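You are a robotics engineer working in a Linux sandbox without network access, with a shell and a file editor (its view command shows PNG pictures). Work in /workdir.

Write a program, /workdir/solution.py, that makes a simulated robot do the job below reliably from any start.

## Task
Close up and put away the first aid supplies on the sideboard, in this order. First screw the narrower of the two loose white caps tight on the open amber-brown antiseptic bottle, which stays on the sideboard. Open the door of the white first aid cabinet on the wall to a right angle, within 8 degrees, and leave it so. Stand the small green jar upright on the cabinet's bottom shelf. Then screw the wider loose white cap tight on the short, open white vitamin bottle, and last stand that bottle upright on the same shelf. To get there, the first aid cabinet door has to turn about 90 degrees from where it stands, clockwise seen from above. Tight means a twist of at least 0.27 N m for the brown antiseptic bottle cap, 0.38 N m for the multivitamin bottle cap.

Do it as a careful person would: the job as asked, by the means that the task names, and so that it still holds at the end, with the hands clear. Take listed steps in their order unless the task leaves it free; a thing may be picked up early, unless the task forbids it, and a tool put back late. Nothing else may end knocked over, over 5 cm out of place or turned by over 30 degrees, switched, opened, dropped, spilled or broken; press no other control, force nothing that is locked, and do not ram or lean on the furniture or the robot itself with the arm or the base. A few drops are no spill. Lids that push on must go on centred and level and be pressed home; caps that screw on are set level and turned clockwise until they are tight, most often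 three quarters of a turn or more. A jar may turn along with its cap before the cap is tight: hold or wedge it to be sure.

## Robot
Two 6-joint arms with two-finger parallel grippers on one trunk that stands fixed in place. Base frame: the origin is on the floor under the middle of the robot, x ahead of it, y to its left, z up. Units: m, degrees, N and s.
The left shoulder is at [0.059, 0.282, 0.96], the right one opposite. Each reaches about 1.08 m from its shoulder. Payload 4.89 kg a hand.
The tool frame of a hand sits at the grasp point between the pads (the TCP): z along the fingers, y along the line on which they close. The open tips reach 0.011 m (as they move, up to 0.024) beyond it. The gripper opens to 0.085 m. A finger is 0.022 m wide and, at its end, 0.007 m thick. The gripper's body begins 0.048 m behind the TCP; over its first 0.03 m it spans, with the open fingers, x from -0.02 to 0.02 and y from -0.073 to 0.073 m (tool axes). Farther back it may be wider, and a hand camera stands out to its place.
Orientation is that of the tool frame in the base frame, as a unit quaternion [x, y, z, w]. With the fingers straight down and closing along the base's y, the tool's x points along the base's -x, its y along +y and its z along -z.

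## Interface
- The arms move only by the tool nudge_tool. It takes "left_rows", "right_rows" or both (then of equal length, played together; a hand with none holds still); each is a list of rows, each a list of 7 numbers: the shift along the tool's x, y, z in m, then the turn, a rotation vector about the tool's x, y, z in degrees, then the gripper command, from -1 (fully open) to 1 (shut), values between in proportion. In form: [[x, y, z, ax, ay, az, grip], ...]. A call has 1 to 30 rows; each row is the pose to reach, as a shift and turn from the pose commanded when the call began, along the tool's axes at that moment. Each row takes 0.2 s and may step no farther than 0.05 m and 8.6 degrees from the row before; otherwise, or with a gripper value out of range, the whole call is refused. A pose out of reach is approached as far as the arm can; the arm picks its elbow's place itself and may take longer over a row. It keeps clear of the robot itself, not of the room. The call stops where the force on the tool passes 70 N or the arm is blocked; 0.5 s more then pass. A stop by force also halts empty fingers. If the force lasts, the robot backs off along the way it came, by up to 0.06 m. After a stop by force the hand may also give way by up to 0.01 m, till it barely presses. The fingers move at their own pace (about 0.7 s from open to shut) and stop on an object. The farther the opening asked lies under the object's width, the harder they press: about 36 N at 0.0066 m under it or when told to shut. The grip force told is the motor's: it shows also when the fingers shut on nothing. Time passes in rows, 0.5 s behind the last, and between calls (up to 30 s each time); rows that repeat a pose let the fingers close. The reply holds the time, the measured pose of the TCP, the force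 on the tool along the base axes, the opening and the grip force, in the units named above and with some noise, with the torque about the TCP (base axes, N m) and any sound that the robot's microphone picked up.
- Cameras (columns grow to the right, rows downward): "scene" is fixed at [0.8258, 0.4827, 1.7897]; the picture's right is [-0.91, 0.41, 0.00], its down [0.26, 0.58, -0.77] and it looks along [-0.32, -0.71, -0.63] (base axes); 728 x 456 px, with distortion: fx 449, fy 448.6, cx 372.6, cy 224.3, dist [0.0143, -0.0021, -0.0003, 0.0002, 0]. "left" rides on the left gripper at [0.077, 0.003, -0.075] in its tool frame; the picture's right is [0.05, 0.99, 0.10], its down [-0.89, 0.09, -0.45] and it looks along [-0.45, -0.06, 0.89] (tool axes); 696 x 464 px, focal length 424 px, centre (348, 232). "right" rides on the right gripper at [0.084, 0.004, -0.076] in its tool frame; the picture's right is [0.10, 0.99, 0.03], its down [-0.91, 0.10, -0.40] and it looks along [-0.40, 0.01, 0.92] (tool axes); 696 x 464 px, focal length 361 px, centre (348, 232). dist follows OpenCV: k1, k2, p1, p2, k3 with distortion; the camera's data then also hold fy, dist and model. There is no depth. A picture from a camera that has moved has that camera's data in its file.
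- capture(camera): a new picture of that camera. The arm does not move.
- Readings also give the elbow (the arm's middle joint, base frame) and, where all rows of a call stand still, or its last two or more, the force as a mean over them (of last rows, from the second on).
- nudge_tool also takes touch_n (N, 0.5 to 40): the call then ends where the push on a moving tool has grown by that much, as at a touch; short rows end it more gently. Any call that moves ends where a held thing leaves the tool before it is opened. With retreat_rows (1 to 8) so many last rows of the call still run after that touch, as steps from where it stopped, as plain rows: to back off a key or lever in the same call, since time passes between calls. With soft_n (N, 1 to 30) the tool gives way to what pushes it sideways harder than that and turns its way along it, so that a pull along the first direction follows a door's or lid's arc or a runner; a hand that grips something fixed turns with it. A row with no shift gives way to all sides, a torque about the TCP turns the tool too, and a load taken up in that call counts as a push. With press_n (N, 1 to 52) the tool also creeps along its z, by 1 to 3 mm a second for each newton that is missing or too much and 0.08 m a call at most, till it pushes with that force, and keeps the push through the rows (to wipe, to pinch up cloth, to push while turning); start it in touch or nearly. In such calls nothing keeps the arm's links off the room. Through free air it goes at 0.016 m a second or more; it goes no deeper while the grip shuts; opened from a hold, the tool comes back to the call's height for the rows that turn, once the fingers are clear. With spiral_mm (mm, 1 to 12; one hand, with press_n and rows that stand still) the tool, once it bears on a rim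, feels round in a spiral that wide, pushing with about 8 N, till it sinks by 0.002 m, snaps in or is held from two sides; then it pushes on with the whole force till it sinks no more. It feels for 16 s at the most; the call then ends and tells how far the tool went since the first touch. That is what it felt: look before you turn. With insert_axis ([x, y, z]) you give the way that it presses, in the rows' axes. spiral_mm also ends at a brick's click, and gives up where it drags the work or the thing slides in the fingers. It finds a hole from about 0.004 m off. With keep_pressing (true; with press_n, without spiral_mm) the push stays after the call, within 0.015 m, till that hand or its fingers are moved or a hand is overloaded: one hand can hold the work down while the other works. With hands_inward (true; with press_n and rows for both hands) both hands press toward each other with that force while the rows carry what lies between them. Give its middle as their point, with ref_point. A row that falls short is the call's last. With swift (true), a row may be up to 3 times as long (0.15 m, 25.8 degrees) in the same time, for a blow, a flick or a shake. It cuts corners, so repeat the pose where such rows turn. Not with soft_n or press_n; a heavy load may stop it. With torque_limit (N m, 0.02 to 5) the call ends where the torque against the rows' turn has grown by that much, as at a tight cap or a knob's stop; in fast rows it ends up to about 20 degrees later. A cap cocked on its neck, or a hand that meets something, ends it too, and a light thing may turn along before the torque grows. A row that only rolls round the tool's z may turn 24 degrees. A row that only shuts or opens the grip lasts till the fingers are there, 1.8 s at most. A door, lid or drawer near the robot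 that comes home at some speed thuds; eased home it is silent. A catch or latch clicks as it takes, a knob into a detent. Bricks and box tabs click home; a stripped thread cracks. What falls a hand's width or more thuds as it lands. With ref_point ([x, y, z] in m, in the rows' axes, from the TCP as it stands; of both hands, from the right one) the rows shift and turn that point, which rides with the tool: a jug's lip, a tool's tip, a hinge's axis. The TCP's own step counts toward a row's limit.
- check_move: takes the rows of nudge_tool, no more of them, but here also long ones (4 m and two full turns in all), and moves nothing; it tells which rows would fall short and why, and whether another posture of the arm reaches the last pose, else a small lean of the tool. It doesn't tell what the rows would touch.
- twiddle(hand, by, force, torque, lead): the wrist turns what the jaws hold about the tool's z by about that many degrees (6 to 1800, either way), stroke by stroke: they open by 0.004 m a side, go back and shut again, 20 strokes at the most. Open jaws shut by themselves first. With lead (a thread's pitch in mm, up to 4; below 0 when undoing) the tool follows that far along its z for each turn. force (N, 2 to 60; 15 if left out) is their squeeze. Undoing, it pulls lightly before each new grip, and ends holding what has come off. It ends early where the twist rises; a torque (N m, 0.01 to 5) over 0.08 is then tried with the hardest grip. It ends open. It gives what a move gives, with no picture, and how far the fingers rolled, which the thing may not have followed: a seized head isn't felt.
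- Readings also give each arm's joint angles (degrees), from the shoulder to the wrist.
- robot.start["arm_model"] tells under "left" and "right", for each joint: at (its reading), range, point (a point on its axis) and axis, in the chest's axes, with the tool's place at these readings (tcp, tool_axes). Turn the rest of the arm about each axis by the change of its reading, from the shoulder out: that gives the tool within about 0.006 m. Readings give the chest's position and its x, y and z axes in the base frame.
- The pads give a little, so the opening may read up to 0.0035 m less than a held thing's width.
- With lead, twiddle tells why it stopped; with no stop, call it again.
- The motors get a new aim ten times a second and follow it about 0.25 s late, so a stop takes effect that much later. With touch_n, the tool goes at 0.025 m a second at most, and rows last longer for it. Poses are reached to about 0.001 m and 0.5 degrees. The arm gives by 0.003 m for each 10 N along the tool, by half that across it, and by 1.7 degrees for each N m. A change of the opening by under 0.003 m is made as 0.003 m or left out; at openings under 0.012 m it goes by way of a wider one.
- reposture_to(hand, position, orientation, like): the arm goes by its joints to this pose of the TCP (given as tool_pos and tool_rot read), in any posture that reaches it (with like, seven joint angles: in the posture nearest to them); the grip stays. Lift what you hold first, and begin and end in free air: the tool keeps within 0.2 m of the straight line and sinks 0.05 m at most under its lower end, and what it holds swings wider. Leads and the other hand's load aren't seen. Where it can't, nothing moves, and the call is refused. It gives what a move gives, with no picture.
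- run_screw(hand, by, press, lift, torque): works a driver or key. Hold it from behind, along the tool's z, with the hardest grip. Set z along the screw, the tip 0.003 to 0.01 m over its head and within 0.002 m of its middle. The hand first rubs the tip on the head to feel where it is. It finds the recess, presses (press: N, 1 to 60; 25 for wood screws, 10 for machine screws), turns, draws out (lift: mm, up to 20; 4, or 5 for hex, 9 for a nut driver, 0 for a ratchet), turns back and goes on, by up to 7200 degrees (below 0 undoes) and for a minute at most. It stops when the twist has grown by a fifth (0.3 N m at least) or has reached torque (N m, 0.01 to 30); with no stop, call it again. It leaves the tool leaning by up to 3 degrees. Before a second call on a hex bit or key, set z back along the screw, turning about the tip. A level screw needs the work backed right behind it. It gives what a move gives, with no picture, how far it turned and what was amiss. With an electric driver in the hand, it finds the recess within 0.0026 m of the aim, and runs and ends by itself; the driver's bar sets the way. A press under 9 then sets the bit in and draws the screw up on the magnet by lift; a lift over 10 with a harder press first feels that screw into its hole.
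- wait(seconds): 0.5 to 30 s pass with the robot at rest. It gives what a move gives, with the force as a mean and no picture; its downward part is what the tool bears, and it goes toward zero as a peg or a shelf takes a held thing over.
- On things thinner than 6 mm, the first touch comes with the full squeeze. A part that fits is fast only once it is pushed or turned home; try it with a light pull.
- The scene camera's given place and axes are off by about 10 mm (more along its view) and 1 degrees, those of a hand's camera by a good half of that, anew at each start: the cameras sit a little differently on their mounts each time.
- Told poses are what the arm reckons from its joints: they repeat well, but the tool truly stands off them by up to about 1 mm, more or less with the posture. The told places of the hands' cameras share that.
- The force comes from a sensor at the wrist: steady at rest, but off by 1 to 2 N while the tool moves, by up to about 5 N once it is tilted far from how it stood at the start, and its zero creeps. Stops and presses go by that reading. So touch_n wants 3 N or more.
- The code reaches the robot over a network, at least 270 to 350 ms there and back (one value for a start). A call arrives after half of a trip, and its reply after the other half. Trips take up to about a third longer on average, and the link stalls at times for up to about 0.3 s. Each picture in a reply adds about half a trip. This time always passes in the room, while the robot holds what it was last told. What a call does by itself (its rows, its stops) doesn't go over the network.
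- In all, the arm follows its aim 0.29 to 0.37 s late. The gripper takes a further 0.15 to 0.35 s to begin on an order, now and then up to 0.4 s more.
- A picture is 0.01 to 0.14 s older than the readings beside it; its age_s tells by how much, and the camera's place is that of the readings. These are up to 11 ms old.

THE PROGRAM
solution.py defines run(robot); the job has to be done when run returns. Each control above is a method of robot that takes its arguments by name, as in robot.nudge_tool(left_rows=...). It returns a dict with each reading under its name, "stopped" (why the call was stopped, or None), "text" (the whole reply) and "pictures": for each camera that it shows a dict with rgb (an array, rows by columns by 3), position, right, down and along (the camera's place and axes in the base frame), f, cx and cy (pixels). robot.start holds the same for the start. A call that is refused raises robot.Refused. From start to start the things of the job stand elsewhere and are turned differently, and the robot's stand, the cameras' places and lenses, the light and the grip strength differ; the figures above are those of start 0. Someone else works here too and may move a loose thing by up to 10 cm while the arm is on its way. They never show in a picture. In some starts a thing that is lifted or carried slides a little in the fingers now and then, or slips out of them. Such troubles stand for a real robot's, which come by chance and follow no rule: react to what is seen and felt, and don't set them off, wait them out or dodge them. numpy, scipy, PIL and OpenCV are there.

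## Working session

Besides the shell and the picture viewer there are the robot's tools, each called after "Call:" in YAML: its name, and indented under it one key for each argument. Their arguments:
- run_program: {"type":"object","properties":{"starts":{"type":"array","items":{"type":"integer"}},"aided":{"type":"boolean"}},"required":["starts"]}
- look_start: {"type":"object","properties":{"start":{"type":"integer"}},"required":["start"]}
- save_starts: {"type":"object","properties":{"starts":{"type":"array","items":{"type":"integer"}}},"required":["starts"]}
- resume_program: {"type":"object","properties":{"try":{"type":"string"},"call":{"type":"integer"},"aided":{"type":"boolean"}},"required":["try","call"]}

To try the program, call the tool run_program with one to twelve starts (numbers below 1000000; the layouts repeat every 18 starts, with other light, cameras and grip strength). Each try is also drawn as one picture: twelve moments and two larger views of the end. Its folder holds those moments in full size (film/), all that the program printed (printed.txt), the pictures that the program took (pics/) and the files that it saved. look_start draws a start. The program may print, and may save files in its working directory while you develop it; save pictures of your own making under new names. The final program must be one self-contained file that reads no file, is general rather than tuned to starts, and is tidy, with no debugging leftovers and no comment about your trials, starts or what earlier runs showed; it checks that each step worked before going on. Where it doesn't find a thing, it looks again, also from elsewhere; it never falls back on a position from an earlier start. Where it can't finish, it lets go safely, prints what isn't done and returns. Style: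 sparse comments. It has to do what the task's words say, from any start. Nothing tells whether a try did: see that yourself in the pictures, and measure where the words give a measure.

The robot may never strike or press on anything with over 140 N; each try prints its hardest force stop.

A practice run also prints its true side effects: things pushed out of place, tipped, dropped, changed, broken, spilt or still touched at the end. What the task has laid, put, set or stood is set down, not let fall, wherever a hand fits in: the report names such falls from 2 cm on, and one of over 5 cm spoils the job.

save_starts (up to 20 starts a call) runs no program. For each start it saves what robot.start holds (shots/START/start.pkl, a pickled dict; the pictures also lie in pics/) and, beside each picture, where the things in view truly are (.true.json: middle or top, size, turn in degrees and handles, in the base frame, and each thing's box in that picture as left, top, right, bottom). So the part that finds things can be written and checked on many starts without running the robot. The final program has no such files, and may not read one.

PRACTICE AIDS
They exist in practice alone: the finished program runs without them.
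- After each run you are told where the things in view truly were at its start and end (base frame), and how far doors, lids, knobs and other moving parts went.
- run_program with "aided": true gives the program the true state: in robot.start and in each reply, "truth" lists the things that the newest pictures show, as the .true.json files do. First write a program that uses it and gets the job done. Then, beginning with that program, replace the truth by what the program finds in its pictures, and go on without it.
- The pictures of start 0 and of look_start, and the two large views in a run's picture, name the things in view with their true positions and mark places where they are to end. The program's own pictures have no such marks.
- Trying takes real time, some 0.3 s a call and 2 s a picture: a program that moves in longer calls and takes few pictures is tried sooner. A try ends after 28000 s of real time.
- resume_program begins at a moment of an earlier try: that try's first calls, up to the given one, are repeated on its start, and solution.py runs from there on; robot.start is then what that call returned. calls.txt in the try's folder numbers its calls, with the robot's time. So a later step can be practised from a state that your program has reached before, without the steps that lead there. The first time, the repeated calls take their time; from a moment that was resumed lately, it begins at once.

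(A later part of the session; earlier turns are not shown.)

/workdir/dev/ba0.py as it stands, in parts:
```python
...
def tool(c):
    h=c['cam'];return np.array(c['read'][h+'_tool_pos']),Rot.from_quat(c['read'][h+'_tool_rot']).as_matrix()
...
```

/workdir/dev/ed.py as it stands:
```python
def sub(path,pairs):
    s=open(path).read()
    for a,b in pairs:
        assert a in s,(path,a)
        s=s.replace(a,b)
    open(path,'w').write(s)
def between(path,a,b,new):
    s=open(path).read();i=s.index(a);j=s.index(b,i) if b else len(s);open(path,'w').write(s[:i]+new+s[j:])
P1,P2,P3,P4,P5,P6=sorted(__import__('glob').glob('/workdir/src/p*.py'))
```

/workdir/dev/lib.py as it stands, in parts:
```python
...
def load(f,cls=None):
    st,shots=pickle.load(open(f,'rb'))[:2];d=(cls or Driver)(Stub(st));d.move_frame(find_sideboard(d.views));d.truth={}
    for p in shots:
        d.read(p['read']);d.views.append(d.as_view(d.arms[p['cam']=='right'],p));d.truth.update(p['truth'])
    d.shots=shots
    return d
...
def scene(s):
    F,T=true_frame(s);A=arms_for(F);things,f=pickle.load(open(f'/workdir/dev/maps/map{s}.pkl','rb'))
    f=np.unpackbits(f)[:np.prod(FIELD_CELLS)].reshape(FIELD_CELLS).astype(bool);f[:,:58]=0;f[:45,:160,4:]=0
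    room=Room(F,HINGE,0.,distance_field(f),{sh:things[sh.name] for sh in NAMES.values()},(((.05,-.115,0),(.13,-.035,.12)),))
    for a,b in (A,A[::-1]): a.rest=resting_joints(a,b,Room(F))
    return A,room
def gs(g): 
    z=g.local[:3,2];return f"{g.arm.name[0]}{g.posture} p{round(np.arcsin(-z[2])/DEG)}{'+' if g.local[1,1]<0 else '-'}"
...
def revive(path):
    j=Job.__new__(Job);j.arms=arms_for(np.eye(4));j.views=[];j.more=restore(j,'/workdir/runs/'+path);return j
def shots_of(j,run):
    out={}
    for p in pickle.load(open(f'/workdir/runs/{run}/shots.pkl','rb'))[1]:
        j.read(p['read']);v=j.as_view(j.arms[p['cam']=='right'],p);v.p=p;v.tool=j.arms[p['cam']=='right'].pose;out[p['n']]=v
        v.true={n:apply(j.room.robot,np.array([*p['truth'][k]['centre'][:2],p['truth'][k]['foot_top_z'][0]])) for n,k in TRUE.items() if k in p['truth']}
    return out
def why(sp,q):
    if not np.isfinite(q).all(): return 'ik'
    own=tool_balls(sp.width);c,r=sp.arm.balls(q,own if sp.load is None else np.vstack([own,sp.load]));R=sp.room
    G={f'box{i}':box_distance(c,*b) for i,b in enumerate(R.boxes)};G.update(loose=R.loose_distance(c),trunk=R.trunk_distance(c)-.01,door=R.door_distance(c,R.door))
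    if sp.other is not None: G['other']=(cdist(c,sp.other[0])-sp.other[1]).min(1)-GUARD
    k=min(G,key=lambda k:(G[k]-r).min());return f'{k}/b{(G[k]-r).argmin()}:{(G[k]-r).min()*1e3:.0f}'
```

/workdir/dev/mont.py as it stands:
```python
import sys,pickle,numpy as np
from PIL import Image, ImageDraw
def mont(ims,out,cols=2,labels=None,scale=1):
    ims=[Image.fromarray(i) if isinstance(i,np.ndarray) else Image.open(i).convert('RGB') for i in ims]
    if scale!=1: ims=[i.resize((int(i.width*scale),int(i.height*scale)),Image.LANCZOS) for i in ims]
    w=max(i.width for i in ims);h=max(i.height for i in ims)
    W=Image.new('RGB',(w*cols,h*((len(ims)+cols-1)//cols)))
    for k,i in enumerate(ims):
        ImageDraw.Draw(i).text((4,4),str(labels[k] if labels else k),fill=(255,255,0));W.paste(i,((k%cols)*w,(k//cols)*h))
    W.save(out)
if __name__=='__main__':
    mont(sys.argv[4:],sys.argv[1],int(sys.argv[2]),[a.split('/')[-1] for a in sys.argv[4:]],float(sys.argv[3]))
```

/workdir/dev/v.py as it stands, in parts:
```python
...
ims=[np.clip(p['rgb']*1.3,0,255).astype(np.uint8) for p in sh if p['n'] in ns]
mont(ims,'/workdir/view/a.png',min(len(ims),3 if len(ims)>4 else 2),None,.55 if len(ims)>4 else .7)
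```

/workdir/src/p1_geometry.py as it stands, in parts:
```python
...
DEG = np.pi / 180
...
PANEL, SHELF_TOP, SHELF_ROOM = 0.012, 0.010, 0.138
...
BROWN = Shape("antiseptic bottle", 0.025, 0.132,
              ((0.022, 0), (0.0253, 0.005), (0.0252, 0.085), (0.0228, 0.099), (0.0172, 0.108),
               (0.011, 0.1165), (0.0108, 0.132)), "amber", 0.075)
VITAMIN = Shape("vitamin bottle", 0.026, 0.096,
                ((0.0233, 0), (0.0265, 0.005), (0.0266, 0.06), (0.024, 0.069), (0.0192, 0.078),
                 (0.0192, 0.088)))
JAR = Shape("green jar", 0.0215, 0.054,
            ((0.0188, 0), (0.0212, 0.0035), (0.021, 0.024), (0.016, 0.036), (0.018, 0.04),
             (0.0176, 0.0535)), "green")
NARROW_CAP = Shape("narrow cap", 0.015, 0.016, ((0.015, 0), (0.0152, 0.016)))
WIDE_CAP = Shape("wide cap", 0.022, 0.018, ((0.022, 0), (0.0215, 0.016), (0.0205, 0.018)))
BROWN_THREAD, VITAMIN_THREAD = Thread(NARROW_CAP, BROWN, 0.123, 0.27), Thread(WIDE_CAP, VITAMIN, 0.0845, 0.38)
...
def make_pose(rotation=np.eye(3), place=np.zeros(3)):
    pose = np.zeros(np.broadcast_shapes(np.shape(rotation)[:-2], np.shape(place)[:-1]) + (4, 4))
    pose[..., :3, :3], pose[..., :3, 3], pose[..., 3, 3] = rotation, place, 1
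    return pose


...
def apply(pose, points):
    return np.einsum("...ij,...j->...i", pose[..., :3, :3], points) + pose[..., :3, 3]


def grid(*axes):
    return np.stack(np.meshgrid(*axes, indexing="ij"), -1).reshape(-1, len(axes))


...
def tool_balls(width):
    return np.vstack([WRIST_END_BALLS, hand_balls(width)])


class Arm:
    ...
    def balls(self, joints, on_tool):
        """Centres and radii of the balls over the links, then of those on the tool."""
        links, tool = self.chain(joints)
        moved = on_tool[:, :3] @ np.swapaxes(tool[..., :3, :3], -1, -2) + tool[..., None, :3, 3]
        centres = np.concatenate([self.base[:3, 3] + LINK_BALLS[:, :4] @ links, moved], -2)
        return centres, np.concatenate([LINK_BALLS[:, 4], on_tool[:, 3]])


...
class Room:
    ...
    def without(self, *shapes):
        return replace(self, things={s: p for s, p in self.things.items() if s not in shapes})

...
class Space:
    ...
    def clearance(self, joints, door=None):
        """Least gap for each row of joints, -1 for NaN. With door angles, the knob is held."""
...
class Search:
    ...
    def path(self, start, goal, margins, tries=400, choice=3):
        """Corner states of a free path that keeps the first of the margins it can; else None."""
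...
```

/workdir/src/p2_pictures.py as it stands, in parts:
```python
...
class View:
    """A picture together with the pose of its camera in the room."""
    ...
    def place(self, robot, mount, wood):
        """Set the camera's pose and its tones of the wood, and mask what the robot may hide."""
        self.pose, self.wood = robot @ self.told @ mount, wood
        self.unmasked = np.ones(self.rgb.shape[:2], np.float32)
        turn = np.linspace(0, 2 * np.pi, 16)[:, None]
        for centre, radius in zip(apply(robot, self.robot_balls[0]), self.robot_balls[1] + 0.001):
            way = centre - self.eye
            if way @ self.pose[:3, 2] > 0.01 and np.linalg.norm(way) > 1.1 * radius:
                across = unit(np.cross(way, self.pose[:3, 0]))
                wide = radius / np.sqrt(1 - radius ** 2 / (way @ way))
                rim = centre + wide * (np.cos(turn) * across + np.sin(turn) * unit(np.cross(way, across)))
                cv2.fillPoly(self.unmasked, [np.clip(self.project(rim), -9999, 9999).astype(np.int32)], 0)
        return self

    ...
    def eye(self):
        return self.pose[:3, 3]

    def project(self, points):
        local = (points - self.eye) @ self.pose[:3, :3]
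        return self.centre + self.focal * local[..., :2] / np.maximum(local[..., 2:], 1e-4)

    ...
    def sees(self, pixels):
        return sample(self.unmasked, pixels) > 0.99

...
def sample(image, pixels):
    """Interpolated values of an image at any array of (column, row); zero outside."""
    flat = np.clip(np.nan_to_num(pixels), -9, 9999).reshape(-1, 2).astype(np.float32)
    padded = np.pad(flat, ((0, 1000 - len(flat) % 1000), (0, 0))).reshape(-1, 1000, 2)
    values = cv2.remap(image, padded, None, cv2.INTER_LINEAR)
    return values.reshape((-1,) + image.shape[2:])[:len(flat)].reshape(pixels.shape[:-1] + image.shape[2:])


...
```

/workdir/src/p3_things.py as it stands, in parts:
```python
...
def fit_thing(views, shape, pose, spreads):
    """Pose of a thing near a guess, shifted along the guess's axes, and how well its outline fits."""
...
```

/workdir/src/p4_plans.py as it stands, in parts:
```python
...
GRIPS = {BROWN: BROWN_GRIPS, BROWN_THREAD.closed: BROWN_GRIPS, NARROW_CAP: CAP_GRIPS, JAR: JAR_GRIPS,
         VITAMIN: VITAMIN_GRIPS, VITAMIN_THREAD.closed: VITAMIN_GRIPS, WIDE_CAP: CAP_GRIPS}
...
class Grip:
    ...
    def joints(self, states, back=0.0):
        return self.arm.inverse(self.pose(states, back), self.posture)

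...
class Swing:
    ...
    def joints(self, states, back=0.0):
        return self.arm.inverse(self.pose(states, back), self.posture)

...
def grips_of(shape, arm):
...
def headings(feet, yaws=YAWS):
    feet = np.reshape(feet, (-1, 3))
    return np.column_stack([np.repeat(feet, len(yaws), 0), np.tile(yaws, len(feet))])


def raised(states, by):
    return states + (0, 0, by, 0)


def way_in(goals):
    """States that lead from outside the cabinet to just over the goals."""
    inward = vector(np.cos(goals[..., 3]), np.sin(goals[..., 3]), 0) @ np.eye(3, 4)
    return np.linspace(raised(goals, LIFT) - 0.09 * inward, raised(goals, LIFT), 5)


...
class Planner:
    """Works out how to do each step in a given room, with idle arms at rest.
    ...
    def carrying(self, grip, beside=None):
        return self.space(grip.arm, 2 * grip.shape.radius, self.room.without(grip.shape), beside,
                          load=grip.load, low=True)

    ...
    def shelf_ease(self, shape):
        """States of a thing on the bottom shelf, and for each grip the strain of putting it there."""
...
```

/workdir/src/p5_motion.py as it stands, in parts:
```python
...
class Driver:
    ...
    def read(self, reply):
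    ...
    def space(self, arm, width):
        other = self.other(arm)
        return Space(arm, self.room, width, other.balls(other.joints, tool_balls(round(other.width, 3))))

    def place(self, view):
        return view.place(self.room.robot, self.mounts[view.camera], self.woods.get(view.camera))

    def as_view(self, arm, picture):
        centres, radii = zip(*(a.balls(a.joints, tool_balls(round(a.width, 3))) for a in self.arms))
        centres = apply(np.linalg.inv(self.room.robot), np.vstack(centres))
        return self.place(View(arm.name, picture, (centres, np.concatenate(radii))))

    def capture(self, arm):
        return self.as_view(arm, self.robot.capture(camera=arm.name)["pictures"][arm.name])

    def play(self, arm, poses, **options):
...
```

View /workdir/runs/019_start7/film.png

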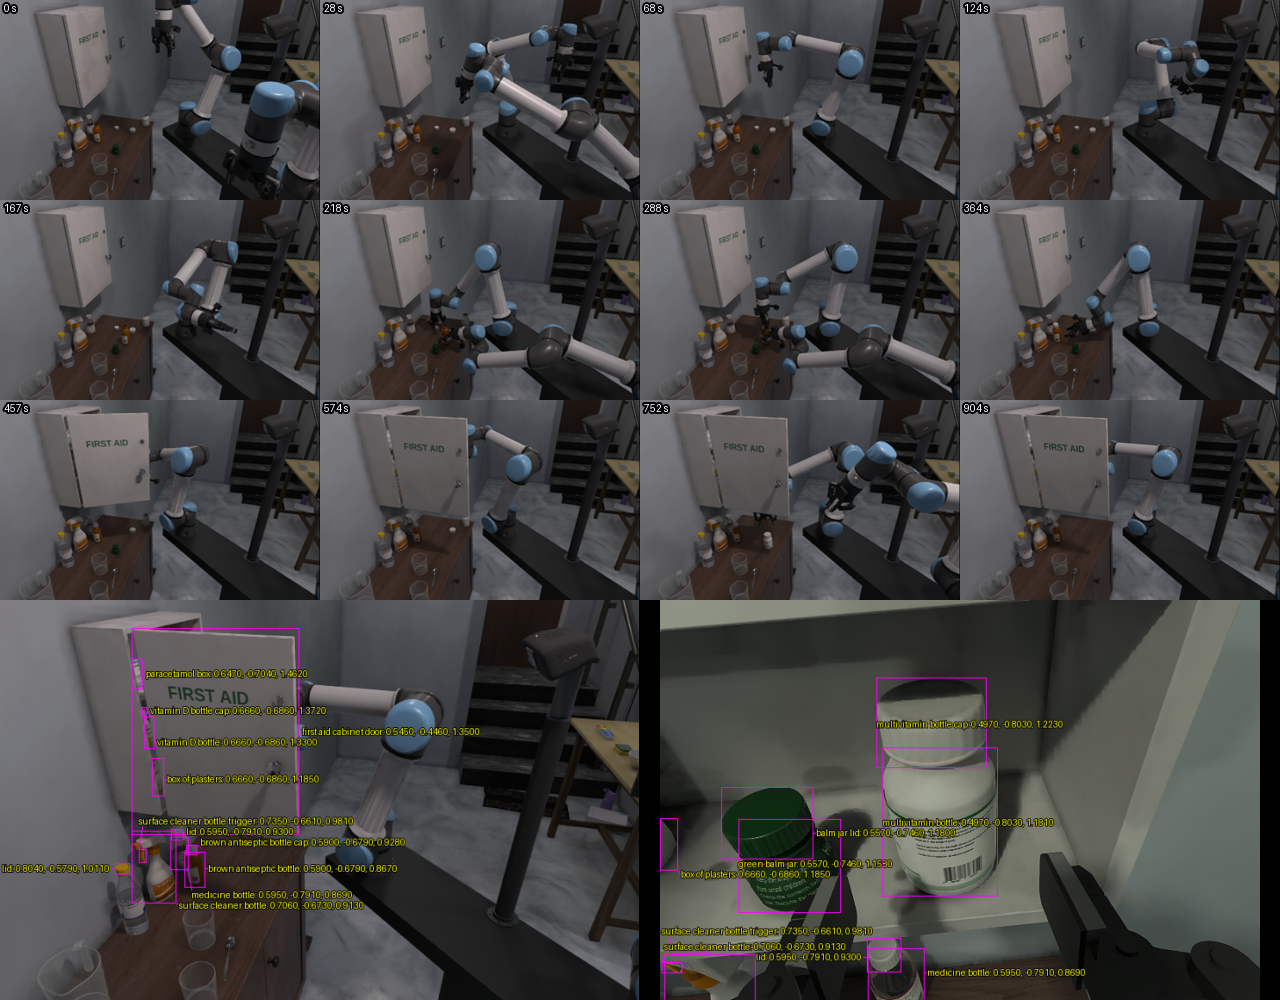

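```bash
cd /workdir && python3 - <<'E'
import sys;sys.path.insert(0,'dev')
from ed import *
sub(P2,[('''        self.unmasked = np.ones(self.rgb.shape[:2], np.float32)
        turn = np.linspace(0, 2 * np.pi, 16)[:, None]
        for centre, radius in zip(apply(robot, self.robot_balls[0]), self.robot_balls[1] + 0.001):
''','''        self.unmasked = np.ones(self.rgb.shape[:2], np.float32)
        return self.mask(apply(robot, self.robot_balls[0]), self.robot_balls[1])

    def mask(self, centres, radii):
        turn = np.linspace(0, 2 * np.pi, 16)[:, None]
        for centre, radius in zip(centres, radii + 0.001):
''')])
sub(P5,[('''    def as_view(self, arm, picture):
        centres, radii = zip(*(a.balls(a.joints, tool_balls(round(a.width, 3))) for a in self.arms))
        centres = apply(np.linalg.inv(self.room.robot), np.vstack(centres))
        return self.place(View(arm.name, picture, (centres, np.concatenate(radii))))

    def capture(self, arm):
        return self.as_view(arm, self.robot.capture(camera=arm.name)["pictures"][arm.name])
''','''    def as_view(self, arm, picture, close_up=False):
        hiding = [arm] if close_up else self.arms
        centres, radii = zip(*(a.balls(a.joints, tool_balls(round(a.width, 3))) for a in hiding))
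        centres = apply(np.linalg.inv(self.room.robot), np.vstack(centres))
        return self.place(View(arm.name, picture, (centres, np.concatenate(radii))))

    def capture(self, arm, close_up=False):
        return self.as_view(arm, self.robot.capture(camera=arm.name)["pictures"][arm.name], close_up)
''')])
sub('dev/lib.py',[("v=j.as_view(j.arms[p['cam']=='right'],p);v.p=p","v=j.as_view(j.arms[p['cam']=='right'],p,'shape' in p or 'held' in p);v.p=p")])
E
cat > dev/t18.py <<'E'
from lib import *
for s in (0,1,2,4,5,7,8,9):
    run=f'019_start{s}';j=revive(run+'/k0.pkl');V=shots_of(j,run);last={};print('==',s)
    for n,v in V.items():
        for name,f in v.true.items():
            if name in last and np.linalg.norm(f-last[name])>.006 and f[2]<.003 and last[name][2]<.003: print('  moved',n,name,((f-last[name])*1e3).round())
            last[name]=f
        if 'cap' in v.p.get('held',''):
            sh=NARROW_CAP if 'narrow' in v.p['held'] else WIDE_CAP;b=BROWN if sh is NARROW_CAP else VITAMIN
            P=v.tool@np.linalg.inv(v.p['local']);Q,a=fit_thing([v],sh,P,(.007,.001,.006));I=np.linalg.inv(P)
            t=apply(I,v.true[sh.name]);line=f"{n} {sh.name[0]} a{a:.2f} fit {(apply(I,Q[:3,3])*1e3).round(1)} true {(t*1e3).round(1)}"
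            if .17<P[2,3]+.04*(sh is WIDE_CAP):
                Q,a=fit_thing([v],b,make_pose(place=v.true[b.name]*(1,1,0)+(.004,-.003,0)),(.008,.008,0));line+=f" | bottle a{a:.2f} err {(I[:3,:3]@(Q[:3,3]-v.true[b.name])*1e3).round(1)}"
                print(line)
st,sh=pickle.load(open('runs/019_start7/shots.pkl','rb'));print([(p['n'],p['truth']['white tablet']['centre'],p['truth']['multivitamin bottle']['centre']) for p in sh if 'white tablet' in p['truth']][::12])
E
python3 dev/t18.py
```

```text
== 0
54 n a0.63 fit [ 1.7 -0.9  0.4] true [1.2 0.1 2.3] | bottle a0.64 err [-0.8 -1.  -0.6]
56 n a0.65 fit [ 1.7 -0.9  0.4] true [1.2 0.1 2.3] | bottle a0.67 err [-0.8 -1.1 -0.6]
109 n a0.74 fit [ 1.1 -0.8 -1.1] true [ 1.1  0.5 -0.3] | bottle a0.81 err [-1.2 -0.5 -0.7]
111 n a0.74 fit [ 1.1 -0.8 -1.1] true [ 1.1  0.5 -0.3] | bottle a0.81 err [-1.1 -0.5 -0.7]
164 n a0.72 fit [ 0.2 -1.1  2.9] true [0.3 0.2 3.8] | bottle a0.59 err [-1.  -0.9 -0.6]
== 1
40 n a0.54 fit [ 0.2 -0.6 -1.3] true [1.4 0.1 0.3] | bottle a0.56 err [-1.7 -0.2 -0.5]
141 w a0.76 fit [ 0.4 -0.1 -1.9] true [-1.6  0.8 -0.1] | bottle a0.62 err [-2.5 -3.1 -0.5]
== 2
== 4
42 n a0.67 fit [ 0.1  0.4 -1.2] true [-0.5 -0.2  0.3] | bottle a0.53 err [ 0.3  0.6 -0.3]
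136 w a0.68 fit [ 0.9 -0.2 -2.1] true [ 0.3 -0.7 -0.7] | bottle a0.74 err [-0.8 -0.1 -0.3]
138 w a0.67 fit [ 0.8 -0.2 -2.1] true [ 0.3 -0.7 -0.7] | bottle a0.75 err [-0.8 -0.1 -0.3]
208 w a0.79 fit [ 1.7  0.4 -1.9] true [ 0.3  0.2 -0.5] | bottle a0.61 err [-0.1  0.5 -0.3]
== 5
43 n a0.77 fit [ 0.2 -0.3 -0.4] true [1.2 0.1 1.1] | bottle a0.62 err [ 0.1 -1.2 -1.7]
163 w a0.77 fit [ 0.9 -0.7  0.4] true [-1.2  0.1  1.8] | bottle a0.60 err [ 2.1 -1.5 -1.7]
== 7
58 n a0.77 fit [ 1.6  0.5 -2.1] true [-0.3  0.1  0.3] | bottle a0.49 err [-0.1  0.3 -0.5]
176 w a0.66 fit [ 0.3  0.7 -1.9] true [-0.1 -0.6  0.4] | bottle a0.57 err [-1.8  1.4 -0.6]
== 8
43 n a0.72 fit [ 1.  -0.8 -0.4] true [ 0.4 -0.1  1.8] | bottle a0.52 err [-0.2 -1.3 -1. ]
119 w a0.58 fit [ 0.9 -0.3 -1.3] true [-0.2 -0.6  0.8] | bottle a0.68 err [ 0.9  0.  -1. ]
== 9
44 n a0.61 fit [ 0.9 -0.  -1.3] true [ 3.2  0.  -0.1] | bottle a0.64 err [-1.5 -0.   0. ]
46 n a0.62 fit [ 0.9 -0.  -1.4] true [ 3.2  0.  -0.1] | bottle a0.60 err [-1.4  0.   0. ]
95 n a0.58 fit [ 1.2  0.2 -1.1] true [ 2.  -0.2  1.1] | bottle a0.59 err [-1.1 -0.1  0. ]
  moved 182 antiseptic bottle [71. 51. -7.]
[(19, [0.23, -0.653, 0.807], [0.241, -0.655, 0.849]), (59, [0.23, -0.653, 0.807], [0.241, -0.655, 0.849]), (145, [0.23, -0.653, 0.807], [0.241, -0.655, 0.849]), (210, [0.456, -0.529, 0.808], [0.459, -0.517, 0.849])]
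```

```bash
cd /workdir && cat > dev/t19.py <<'E'
from lib import *
for s in map(int,sys.argv[1:]):
    A,room=scene(s);P=Planner(A,replace(room,door=91*DEG));print('==',s,[a.base[:3,3].round(2) for a in A],{k.name:v[:2].round(2) for k,v in room.things.items()})
    for sh in (JAR,VITAMIN_THREAD.closed):
        goals,ease=P.shelf_ease(sh)
        for g,c in ease.items():
            ok=np.isfinite(c)
            if ok.any(): print(sh.name,gs(g),ok.sum(),'y',goals[ok,1].min().round(3),goals[ok,1].max().round(3),'yaw',(np.unique(goals[ok,3])/DEG).round(),'best',c.min().round(2),goals[c.argmin()].round(3))
E
python3 dev/t19.py 6 10
```

```text
== 6 [array([-0.68,  0.54,  0.15]), array([-1.22, -0.1 ,  0.15])] {'antiseptic bottle': array([-0.11,  0.19]), 'vitamin bottle': array([-0.38,  0.21]), 'green jar': array([-0.28,  0.36]), 'narrow cap': array([-0.17,  0.16]), 'wide cap': array([-0.3 ,  0.14])}
vitamin bottle l(1, -1) p28- 38 y 0.169 0.259 yaw [-6.  0.  6. 12. 18. 24.] best 1.22 [-0.09   0.177  0.332  0.209]
== 10 [array([-0.68,  0.52,  0.15]), array([-1.28, -0.07,  0.15])] {'antiseptic bottle': array([-0.15,  0.31]), 'vitamin bottle': array([-0.33,  0.24]), 'green jar': array([-0.31,  0.4 ]), 'narrow cap': array([-0.19,  0.17]), 'wide cap': array([-0.32,  0.18])}
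green jar l(1, -1) p29- 17 y 0.162 0.184 yaw [ 0.  6. 12. 18. 24.] best 1.59 [-0.094  0.169  0.332  0.209]
vitamin bottle l(1, -1) p28- 42 y 0.162 0.237 yaw [ 6. 12. 18. 24.] best 1.27 [-0.09   0.177  0.332  0.209]
```

Call:
save_starts:
  starts: [42,46,60,64,78,82,96,100,114,118,201,202,203,205,206,207,209,210,211,212]

```text
shots/42: start.pkl, pics/000_scene.true.json, pics/000_right.true.json, pics/000_left.true.json
shots/46: start.pkl, pics/000_scene.true.json, pics/000_right.true.json, pics/000_left.true.json
shots/60: start.pkl, pics/000_scene.true.json, pics/000_right.true.json, pics/000_left.true.json
shots/64: start.pkl, pics/000_scene.true.json, pics/000_right.true.json, pics/000_left.true.json
shots/78: start.pkl, pics/000_scene.true.json, pics/000_right.true.json, pics/000_left.true.json
shots/82: start.pkl, pics/000_scene.true.json, pics/000_right.true.json, pics/000_left.true.json
shots/96: start.pkl, pics/000_scene.true.json, pics/000_right.true.json, pics/000_left.true.json
shots/100: start.pkl, pics/000_scene.true.json, pics/000_right.true.json, pics/000_left.true.json
shots/114: start.pkl, pics/000_scene.true.json, pics/000_right.true.json, pics/000_left.true.json
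shots/118: start.pkl, pics/000_scene.true.json, pics/000_right.true.json, pics/000_left.true.json
shots/201: start.pkl, pics/000_scene.true.json, pics/000_right.true.json, pics/000_left.true.json
shots/202: start.pkl, pics/000_scene.true.json, pics/000_right.true.json, pics/000_left.true.json
shots/203: start.pkl, pics/000_scene.true.json, pics/000_right.true.json, pics/000_left.true.json
shots/205: start.pkl, pics/000_scene.true.json, pics/000_right.true.json, pics/000_left.true.json
shots/206: start.pkl, pics/000_scene.true.json, pics/000_right.true.json, pics/000_left.true.json
shots/207: start.pkl, pics/000_scene.true.json, pics/000_right.true.json, pics/000_left.true.json
shots/209: start.pkl, pics/000_scene.true.json, pics/000_right.true.json, pics/000_left.true.json
shots/210: start.pkl, pics/000_scene.true.json, pics/000_right.true.json, pics/000_left.true.json
shots/211: start.pkl, pics/000_scene.true.json, pics/000_right.true.json, pics/000_left.true.json
shots/212: start.pkl, pics/000_scene.true.json, pics/000_right.true.json, pics/000_left.true.json
```

```bash
cd /workdir && python3 - <<'E'
import json,glob,numpy as np
def T(s):
    d={}
    for f in glob.glob(f'shots/{s}/pics/*.true.json'): d.update({t['name']:t for t in json.load(open(f))['things']})
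    return d
N=['brown antiseptic bottle','multivitamin bottle','green balm jar','brown antiseptic bottle cap','multivitamin bottle cap']
for s in [24,42,60,78,96,114,28,46,64,82,100,118,201,202,203,205,206,207,209,210,211,212]:
    a,b=T(s),T(s%18);d=a.get('first aid cabinet door',{})
    print(s,s%18,d.get('now'),(np.subtract(d['pivot'],b['first aid cabinet door']['pivot'])*1e3).round(),[ (int(1e3*np.linalg.norm(np.subtract(a[n]['centre'],b[n]['centre'])[:2])),a[n].get('tilt')) if n in a and n in b else None for n in N])
E
```

```text
24 6 0.0 [0. 0. 0.] [(0, 0), (0, 0), (0, 0), None, None]
42 6 0.0 [0. 0. 0.] [(0, 0), (0, 0), (0, 0), None, None]
60 6 0.0 [0. 0. 0.] [(0, 0), (0, 0), (0, 0), None, None]
78 6 0.0 [0. 0. 0.] [(0, 0), (0, 0), (0, 0), None, None]
96 6 0.0 [0. 0. 0.] [(0, 0), (0, 0), (0, 0), None, None]
114 6 0.0 [0. 0. 0.] [(0, 0), (0, 0), (0, 0), None, None]
28 10 0.0 [0. 0. 0.] [(0, 0), (0, 0), (0, 0), None, None]
46 10 0.0 [0. 0. 0.] [(0, 0), (0, 0), (0, 0), None, None]
64 10 0.0 [0. 0. 0.] [(0, 0), (0, 0), (0, 0), None, None]
82 10 0.0 [0. 0. 0.] [(0, 0), (0, 0), (0, 0), None, None]
100 10 0.0 [0. 0. 0.] [(0, 0), (0, 0), (0, 0), None, None]
118 10 0.0 [0. 0. 0.] [(0, 0), (0, 0), (0, 0), None, None]
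201 3 0.0 [0. 0. 0.] [(0, 0), (0, 0), (0, 0), None, None]
202 4 0.0 [0. 0. 0.] [(0, 0), (0, 0), (0, 0), None, None]
203 5 0.0 [0. 0. 0.] [(0, 0), (0, 0), (0, 0), None, None]
205 7 0.0 [0. 0. 0.] [(0, 0), (0, 0), (0, 0), None, None]
206 8 0.0 [0. 0. 0.] [(0, 0), (0, 0), (0, 0), None, None]
207 9 0.0 [0. 0. 0.] [(0, 0), (0, 0), (0, 0), None, None]
209 11 0.0 [0. 0. 0.] [(0, 0), (0, 0), (0, 0), None, None]
210 12 0.0 [ 0. -1.  0.] [(0, 0), (1, 0), (0, 0), None, None]
211 13 0.0 [0. 0. 0.] [(0, 0), (0, 0), (0, 0), None, None]
212 14 0.0 [ 0. -1.  0.] [(0, 0), (1, 0), (0, 0), None, None]
```

```bash
cd /workdir && cat > dev/t19.py <<'E'
from lib import *
import lib,collections
for s in map(int,sys.argv[1:]):
    A,room=scene(s);P=Planner(A,replace(room,door=91*DEG));print('==',s)
    lib.GRIPS[JAR]=tuple((p,c,h,0) for c,ps_ in((-1,(20,29,36,42,50,60)),(1,(0,10,21,30,40,50))) for p in ps_ for h in(.024,))
    grips_of.cache_clear();sh=JAR
    places = grid(sh.radius + np.array([0.031, 0.04]), np.arange(-0.32, -0.15, 0.0075), [SHELF_TOP]);goals=headings(room.hinge + places, np.arange(-54, 55, 6) * DEG)
    for g in grips_of(JAR,A[0]):
        q=g.joints(raised(goals,.002));ok=np.isfinite(q).all(1)
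        if not ok.any(): continue
        sp=P.space(g.arm,g.opening,P.room.without(JAR),low=True);c=np.where(ok,sp.clearance(q),-9);k=c.argmax()
        qq=g.joints(way_in(goals));c2=np.where(np.isfinite(qq).all(-1),P.carrying(g).clearance(qq),-9);cm=np.minimum(c2.min(0),c);k2=cm.argmax()
        if c[k]>-.02: print(gs(g),ok.sum(),(c>.003).sum(),round(c[k]*1e3),why(sp,q[k]),goals[k,1].round(2),round(goals[k,3]/DEG),'| way',(cm>.003).sum(),round(cm[k2]*1e3),why(P.carrying(g),qq[c2[:,k2].argmin(),k2]),(qq[0,k2]/DEG).round())
E
python3 dev/t19.py 6 10
```

```text
== 6
l(1, 1) p20- 614 0 -13 door/b15:-13 0.11 12 | way 0 -19 door/b15:-18 [  7.  20.  98. 172. 144.  30.]
l(1, 1) p29- 676 0 -16 box5/b45:-16 0.11 24 | way 0 -17 box5/b44:-17 [  8.  19.  90. 145. 143.  48.]
l(1, 1) p36- 874 0 -13 box5/b39:-13 0.11 54 | way 0 -15 box5/b44:-15 [  9.  27.  67. 101. 144.  82.]
l(1, 1) p42- 874 0 -16 door/b15:-16 0.11 30 | way 0 -18 door/b14:-17 [  8.  27.  65.  99. 138.  81.]
l(1, 1) p10+ 86 0 -13 box5/b66:-13 0.11 12 | way 0 -44 door/b36:-44 [-60.   2. 128. 187.  19. 149.]
l(1, 1) p21+ 326 0 -13 box5/b66:-13 0.11 18 | way 0 -18 box5/b58:-18 [   8.   20.   97.  170.  144. -149.]
l(1, 1) p30+ 463 0 -16 box5/b59:-16 0.11 24 | way 0 -17 box5/b58:-17 [   8.   19.   90.  143.  142. -131.]
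l(-1, 1) p20- 311 0 -10 door/b5:-10 0.15 18 | way 0 -18 door/b14:-18 [   6.   27.   63.  -35. -143. -151.]
l(-1, 1) p29- 433 0 -13 box5/b41:-13 0.14 12 | way 0 -15 box5/b41:-15 [   5.   30.   55.  -50. -137. -144.]
l(-1, 1) p0+ 572 0 -14 door/b14:-14 0.11 12 | way 0 -19 box5/b58:-19 [   7.   19.   85.   13. -143.    0.]
l(-1, 1) p10+ 580 0 -13 box5/b66:-13 0.11 12 | way 0 -19 box5/b54:-19 [   7.   20.   77.   -9. -142.   13.]
l(-1, 1) p21+ 619 0 -9 door/b5:-9 0.15 18 | way 0 -18 door/b5:-17 [   6.   27.   62.  -37. -142.   30.]
l(-1, 1) p30+ 655 0 -14 box5/b58:-14 0.11 6 | way 0 -14 box5/b55:-14 [   4.   30.   54.  -52. -136.   37.]
l(1, -1) p20- 221 0 -7 box5/b42:-7 0.16 18 | way 0 -13 box5/b49:-13 [-146.  -85.   25.  -17.   28.  -44.]
l(1, -1) p29- 359 185 11 box3/b51:11 0.21 0 | way 0 1 loose/b3:1 [-159.  -88.   90.  -47.   49. -151.]
l(1, -1) p36- 342 187 10 box3/b51:10 0.18 -6 | way 49 9 box3/b68:9 [-152.  -86.   68.  -45.   41. -124.]
l(1, -1) p42- 290 14 3 box4/b46:3 0.21 0 | way 0 -2 box4/b46:-2 [-156.  -84.   71.  -40.   48. -126.]
l(1, -1) p50- 176 0 -6 box4/b46:-6 0.17 0 | way 0 -14 box4/b46:-14 [-155.  -79.   51.  -43.   53. -114.]
l(1, -1) p10+ 11 0 -13 box5/b64:-13 0.11 54 | way 0 -41 loose/b3:-33 [-149.  -86.   17.    1.   31.  163.]
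l(1, -1) p21+ 249 0 -4 loose/b3:-4 0.17 18 | way 0 -13 box5/b58:-13 [-146.  -84.   23.  -20.   28.  135.]
l(1, -1) p30+ 361 0 -5 box4/b37:-5 0.22 0 | way 0 -5 box4/b37:-5 [-148.  -88.   65.  -44.   32.   67.]
l(-1, -1) p20- 116 1 4 loose/b3:4 0.21 54 | way 0 -6 box5/b42:-4 [-154.  -85.   54.  204.  -36.  150.]
l(-1, -1) p29- 142 10 6 box4/b47:6 0.23 54 | way 0 -1 box4/b47:-1 [-155.  -84.   60.  197.  -40.  139.]
l(-1, -1) p36- 181 0 -3 box4/b47:-3 0.19 48 | way 0 -7 box4/b47:-7 [-155.  -86.   69.  191.  -42.  125.]
l(-1, -1) p42- 230 0 -8 box5/b42:-8 0.17 36 | way 0 -9 box4/b46:-8 [-153.  -87.   72.  180.  -44.  110.]
l(-1, -1) p50- 324 0 -12 box4/b47:-12 0.17 24 | way 0 -14 box4/b46:-14 [-154.  -88.   81.  173.  -50.   90.]
l(-1, -1) p0+ 104 0 -3 box5/b36:-3 0.19 54 | way 0 -12 box5/b63:-12 [-146.  -86.   42.  226.  -20.    0.]
l(-1, -1) p10+ 110 0 0 box5/b36:-0 0.2 54 | way 0 -12 box5/b56:-11 [-153.  -85.   49.  215.  -32.  -16.]
l(-1, -1) p21+ 120 0 -10 loose/b3:-10 0.18 48 | way 0 -13 box5/b58:-13 [-149.  -75.   28.  186.  -36.  -32.]
l(-1, -1) p30+ 146 0 -15 loose/b3:-15 0.11 36 | way 0 -15 box4/b37:-15 [-148.  -85.   59.  182.  -35.  -56.]
== 10
l(1, 1) p20- 630 0 -9 box5/b41:-9 0.15 18 | way 0 -10 door/b16:-9 [ -2.  14. 106. 178. 140.  26.]
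l(1, 1) p29- 692 0 -9 door/b16:-9 0.18 30 | way 0 -13 door/b16:-13 [ -2.  13.  97. 145. 144.  49.]
l(1, 1) p36- 874 0 -9 door/b15:-9 0.18 48 | way 0 -13 box5/b42:-12 [ -3.  19.  79. 106. 144.  81.]
l(1, 1) p42- 874 0 -12 box4/b47:-12 0.17 48 | way 0 -15 door/b16:-15 [ -4.  17.  80. 111. 136.  71.]
l(1, 1) p50- 874 0 -18 box5/b40:-18 0.13 24 | way 0 -19 door/b15:-18 [ -5.  18.  74. 103. 129.  73.]
l(1, 1) p10+ 104 0 -8 door/b14:-8 0.16 18 | way 0 -44 door/b36:-44 [-69.   1. 128. 179.  16. 141.]
l(1, 1) p21+ 346 0 -9 box5/b55:-9 0.15 18 | way 0 -11 door/b16:-11 [  -2.   14.  106.  176.  140. -153.]
l(1, 1) p30+ 478 0 -12 box4/b37:-12 0.18 30 | way 0 -13 box5/b56:-13 [  -2.   14.   96.  143.  143. -129.]
l(-1, 1) p20- 330 0 -3 door/b5:-3 0.18 24 | way 0 -12 box5/b41:-12 [  -2.   23.   68.  -32. -141. -153.]
l(-1, 1) p29- 453 0 -10 box5/b41:-10 0.15 12 | way 0 -10 door/b5:-7 [  -4.   25.   62.  -46. -135. -147.]
l(-1, 1) p36- 447 0 -16 box5/b44:-16 0.12 0 | way 0 -17 box4/b25:-17 [  -7.   23.   61.  -49. -120. -155.]
l(-1, 1) p0+ 588 0 -7 door/b15:-7 0.15 12 | way 0 -12 door/b16:-12 [  -3.   11.   94.   15. -139.    0.]
l(-1, 1) p10+ 596 0 -7 door/b14:-7 0.16 18 | way 0 -12 door/b15:-12 [  -2.   18.   80.   -9. -144.   14.]
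l(-1, 1) p21+ 634 0 -5 box4/b25:-5 0.18 24 | way 0 -12 door/b14:-12 [  -4.   18.   75.  -27. -133.   21.]
l(-1, 1) p30+ 676 0 -11 box5/b55:-11 0.15 12 | way 0 -11 box4/b25:-8 [  -4.   25.   61.  -48. -134.   34.]
l(1, -1) p20- 196 0 -9 loose/b3:-9 0.15 12 | way 0 -13 box5/b49:-13 [-153.  -89.   33.  -15.   27.  -46.]
l(1, -1) p29- 274 56 11 box3/b65:11 0.18 12 | way 22 9 box3/b68:9 [-155.  -90.   71.  -42.   32. -117.]
l(1, -1) p36- 180 54 10 box3/b51:10 0.16 0 | way 24 9 box3/b68:9 [-159.  -86.   71.  -43.   42. -126.]
l(1, -1) p42- 100 0 3 box4/b46:3 0.16 6 | way 0 -3 box4/b46:-3 [-159.  -83.   60.  -42.   45. -115.]
l(1, -1) p50- 26 0 -18 box5/b41:-18 0.14 18 | way 0 -55 box4/b28:-55 [164. -79.  69. -48. 102. 165.]
l(1, -1) p21+ 227 0 -8 loose/b3:-8 0.16 18 | way 0 -13 box5/b58:-13 [-153.  -89.   34.  -14.   28.  133.]
l(1, -1) p30+ 263 0 -5 box4/b37:-5 0.18 0 | way 0 -5 box4/b37:-5 [-157.  -89.   75.  -46.   36.   52.]
l(-1, -1) p20- 92 0 -4 box5/b36:-4 0.19 54 | way 0 -13 box5/b44:-13 [-155.  -79.   38.  192.  -34.  148.]
l(-1, -1) p29- 106 0 1 box5/b36:1 0.2 54 | way 0 -9 box5/b42:-8 [-161.  -84.   60.  197.  -40.  138.]
l(-1, -1) p36- 114 0 -3 box4/b47:-3 0.18 48 | way 0 -9 box5/b42:-9 [-160.  -85.   65.  189.  -42.  126.]
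l(-1, -1) p42- 116 0 -9 box4/b47:-9 0.18 42 | way 0 -14 box5/b42:-14 [-160.  -85.   70.  183.  -45.  115.]
l(-1, -1) p50- 72 0 -17 box5/b42:-17 0.15 30 | way 0 -18 box5/b42:-18 [-160.  -86.   76.  174.  -50.   97.]
l(-1, -1) p0+ 83 0 -10 box5/b67:-10 0.11 36 | way 0 -12 box5/b63:-12 [-151.  -89.   51.  232.  -20.    0.]
l(-1, -1) p10+ 87 0 -9 box5/b56:-9 0.18 54 | way 0 -13 box5/b66:-13 [-153.  -84.   46.  208.  -26.  -21.]
l(-1, -1) p21+ 93 0 -12 box5/b67:-12 0.11 48 | way 0 -13 box5/b58:-13 [-155.  -79.   38.  191.  -35.  -33.]
l(-1, -1) p30+ 109 0 -18 box4/b37:-18 0.11 42 | way 0 -18 box4/b37:-18 [-155.  -83.   54.  184.  -37.  -50.]
```

```bash
cd /workdir && cat > dev/t20.py <<'E'
from lib import *
import re
ims=[]
for run in ['018_start3']+[f'019_start{s}' for s in (1,4,5,7,8,9)]:
    m=re.search(r'kept k4 call (\d+)',open(f'/workdir/runs/{run}/printed.txt').read())
    j=revive(run+'/k4.pkl');V=shots_of(j,run);v=V.get(int(m[1]))
    if v is None: continue
    sp=j.room.hinge+grid([.06],np.arange(0,-.36,-.001),np.arange(.15,0,-.001)).reshape(360,150,3).transpose(1,0,2);px=v.project(sp)
    t=sample(v.tones,px);seen=v.sees(px);ch=np.linalg.norm(cv2.GaussianBlur(t[...,1:]-np.median(t[seen][:,1:],0),(0,0),2),axis=-1)
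    im=sample(v.rgb,px)*seen[...,None];ims+=[np.clip(im*1.3,0,255).astype(np.uint8),np.repeat(np.clip(ch*seen*800,0,255).astype(np.uint8)[...,None],3,2)];print(run,v.eye.round(2))
mont(ims,'/workdir/view/a.png',4,None,.8)
E
python3 dev/t20.py
```

```text
019_start1 [-0.5   0.2   0.44]
019_start4 [-0.49  0.2   0.44]
019_start5 [-0.51  0.2   0.43]
019_start7 [-0.51  0.2   0.44]
019_start8 [-0.49  0.2   0.44]
019_start9 [-0.49  0.2   0.44]
```

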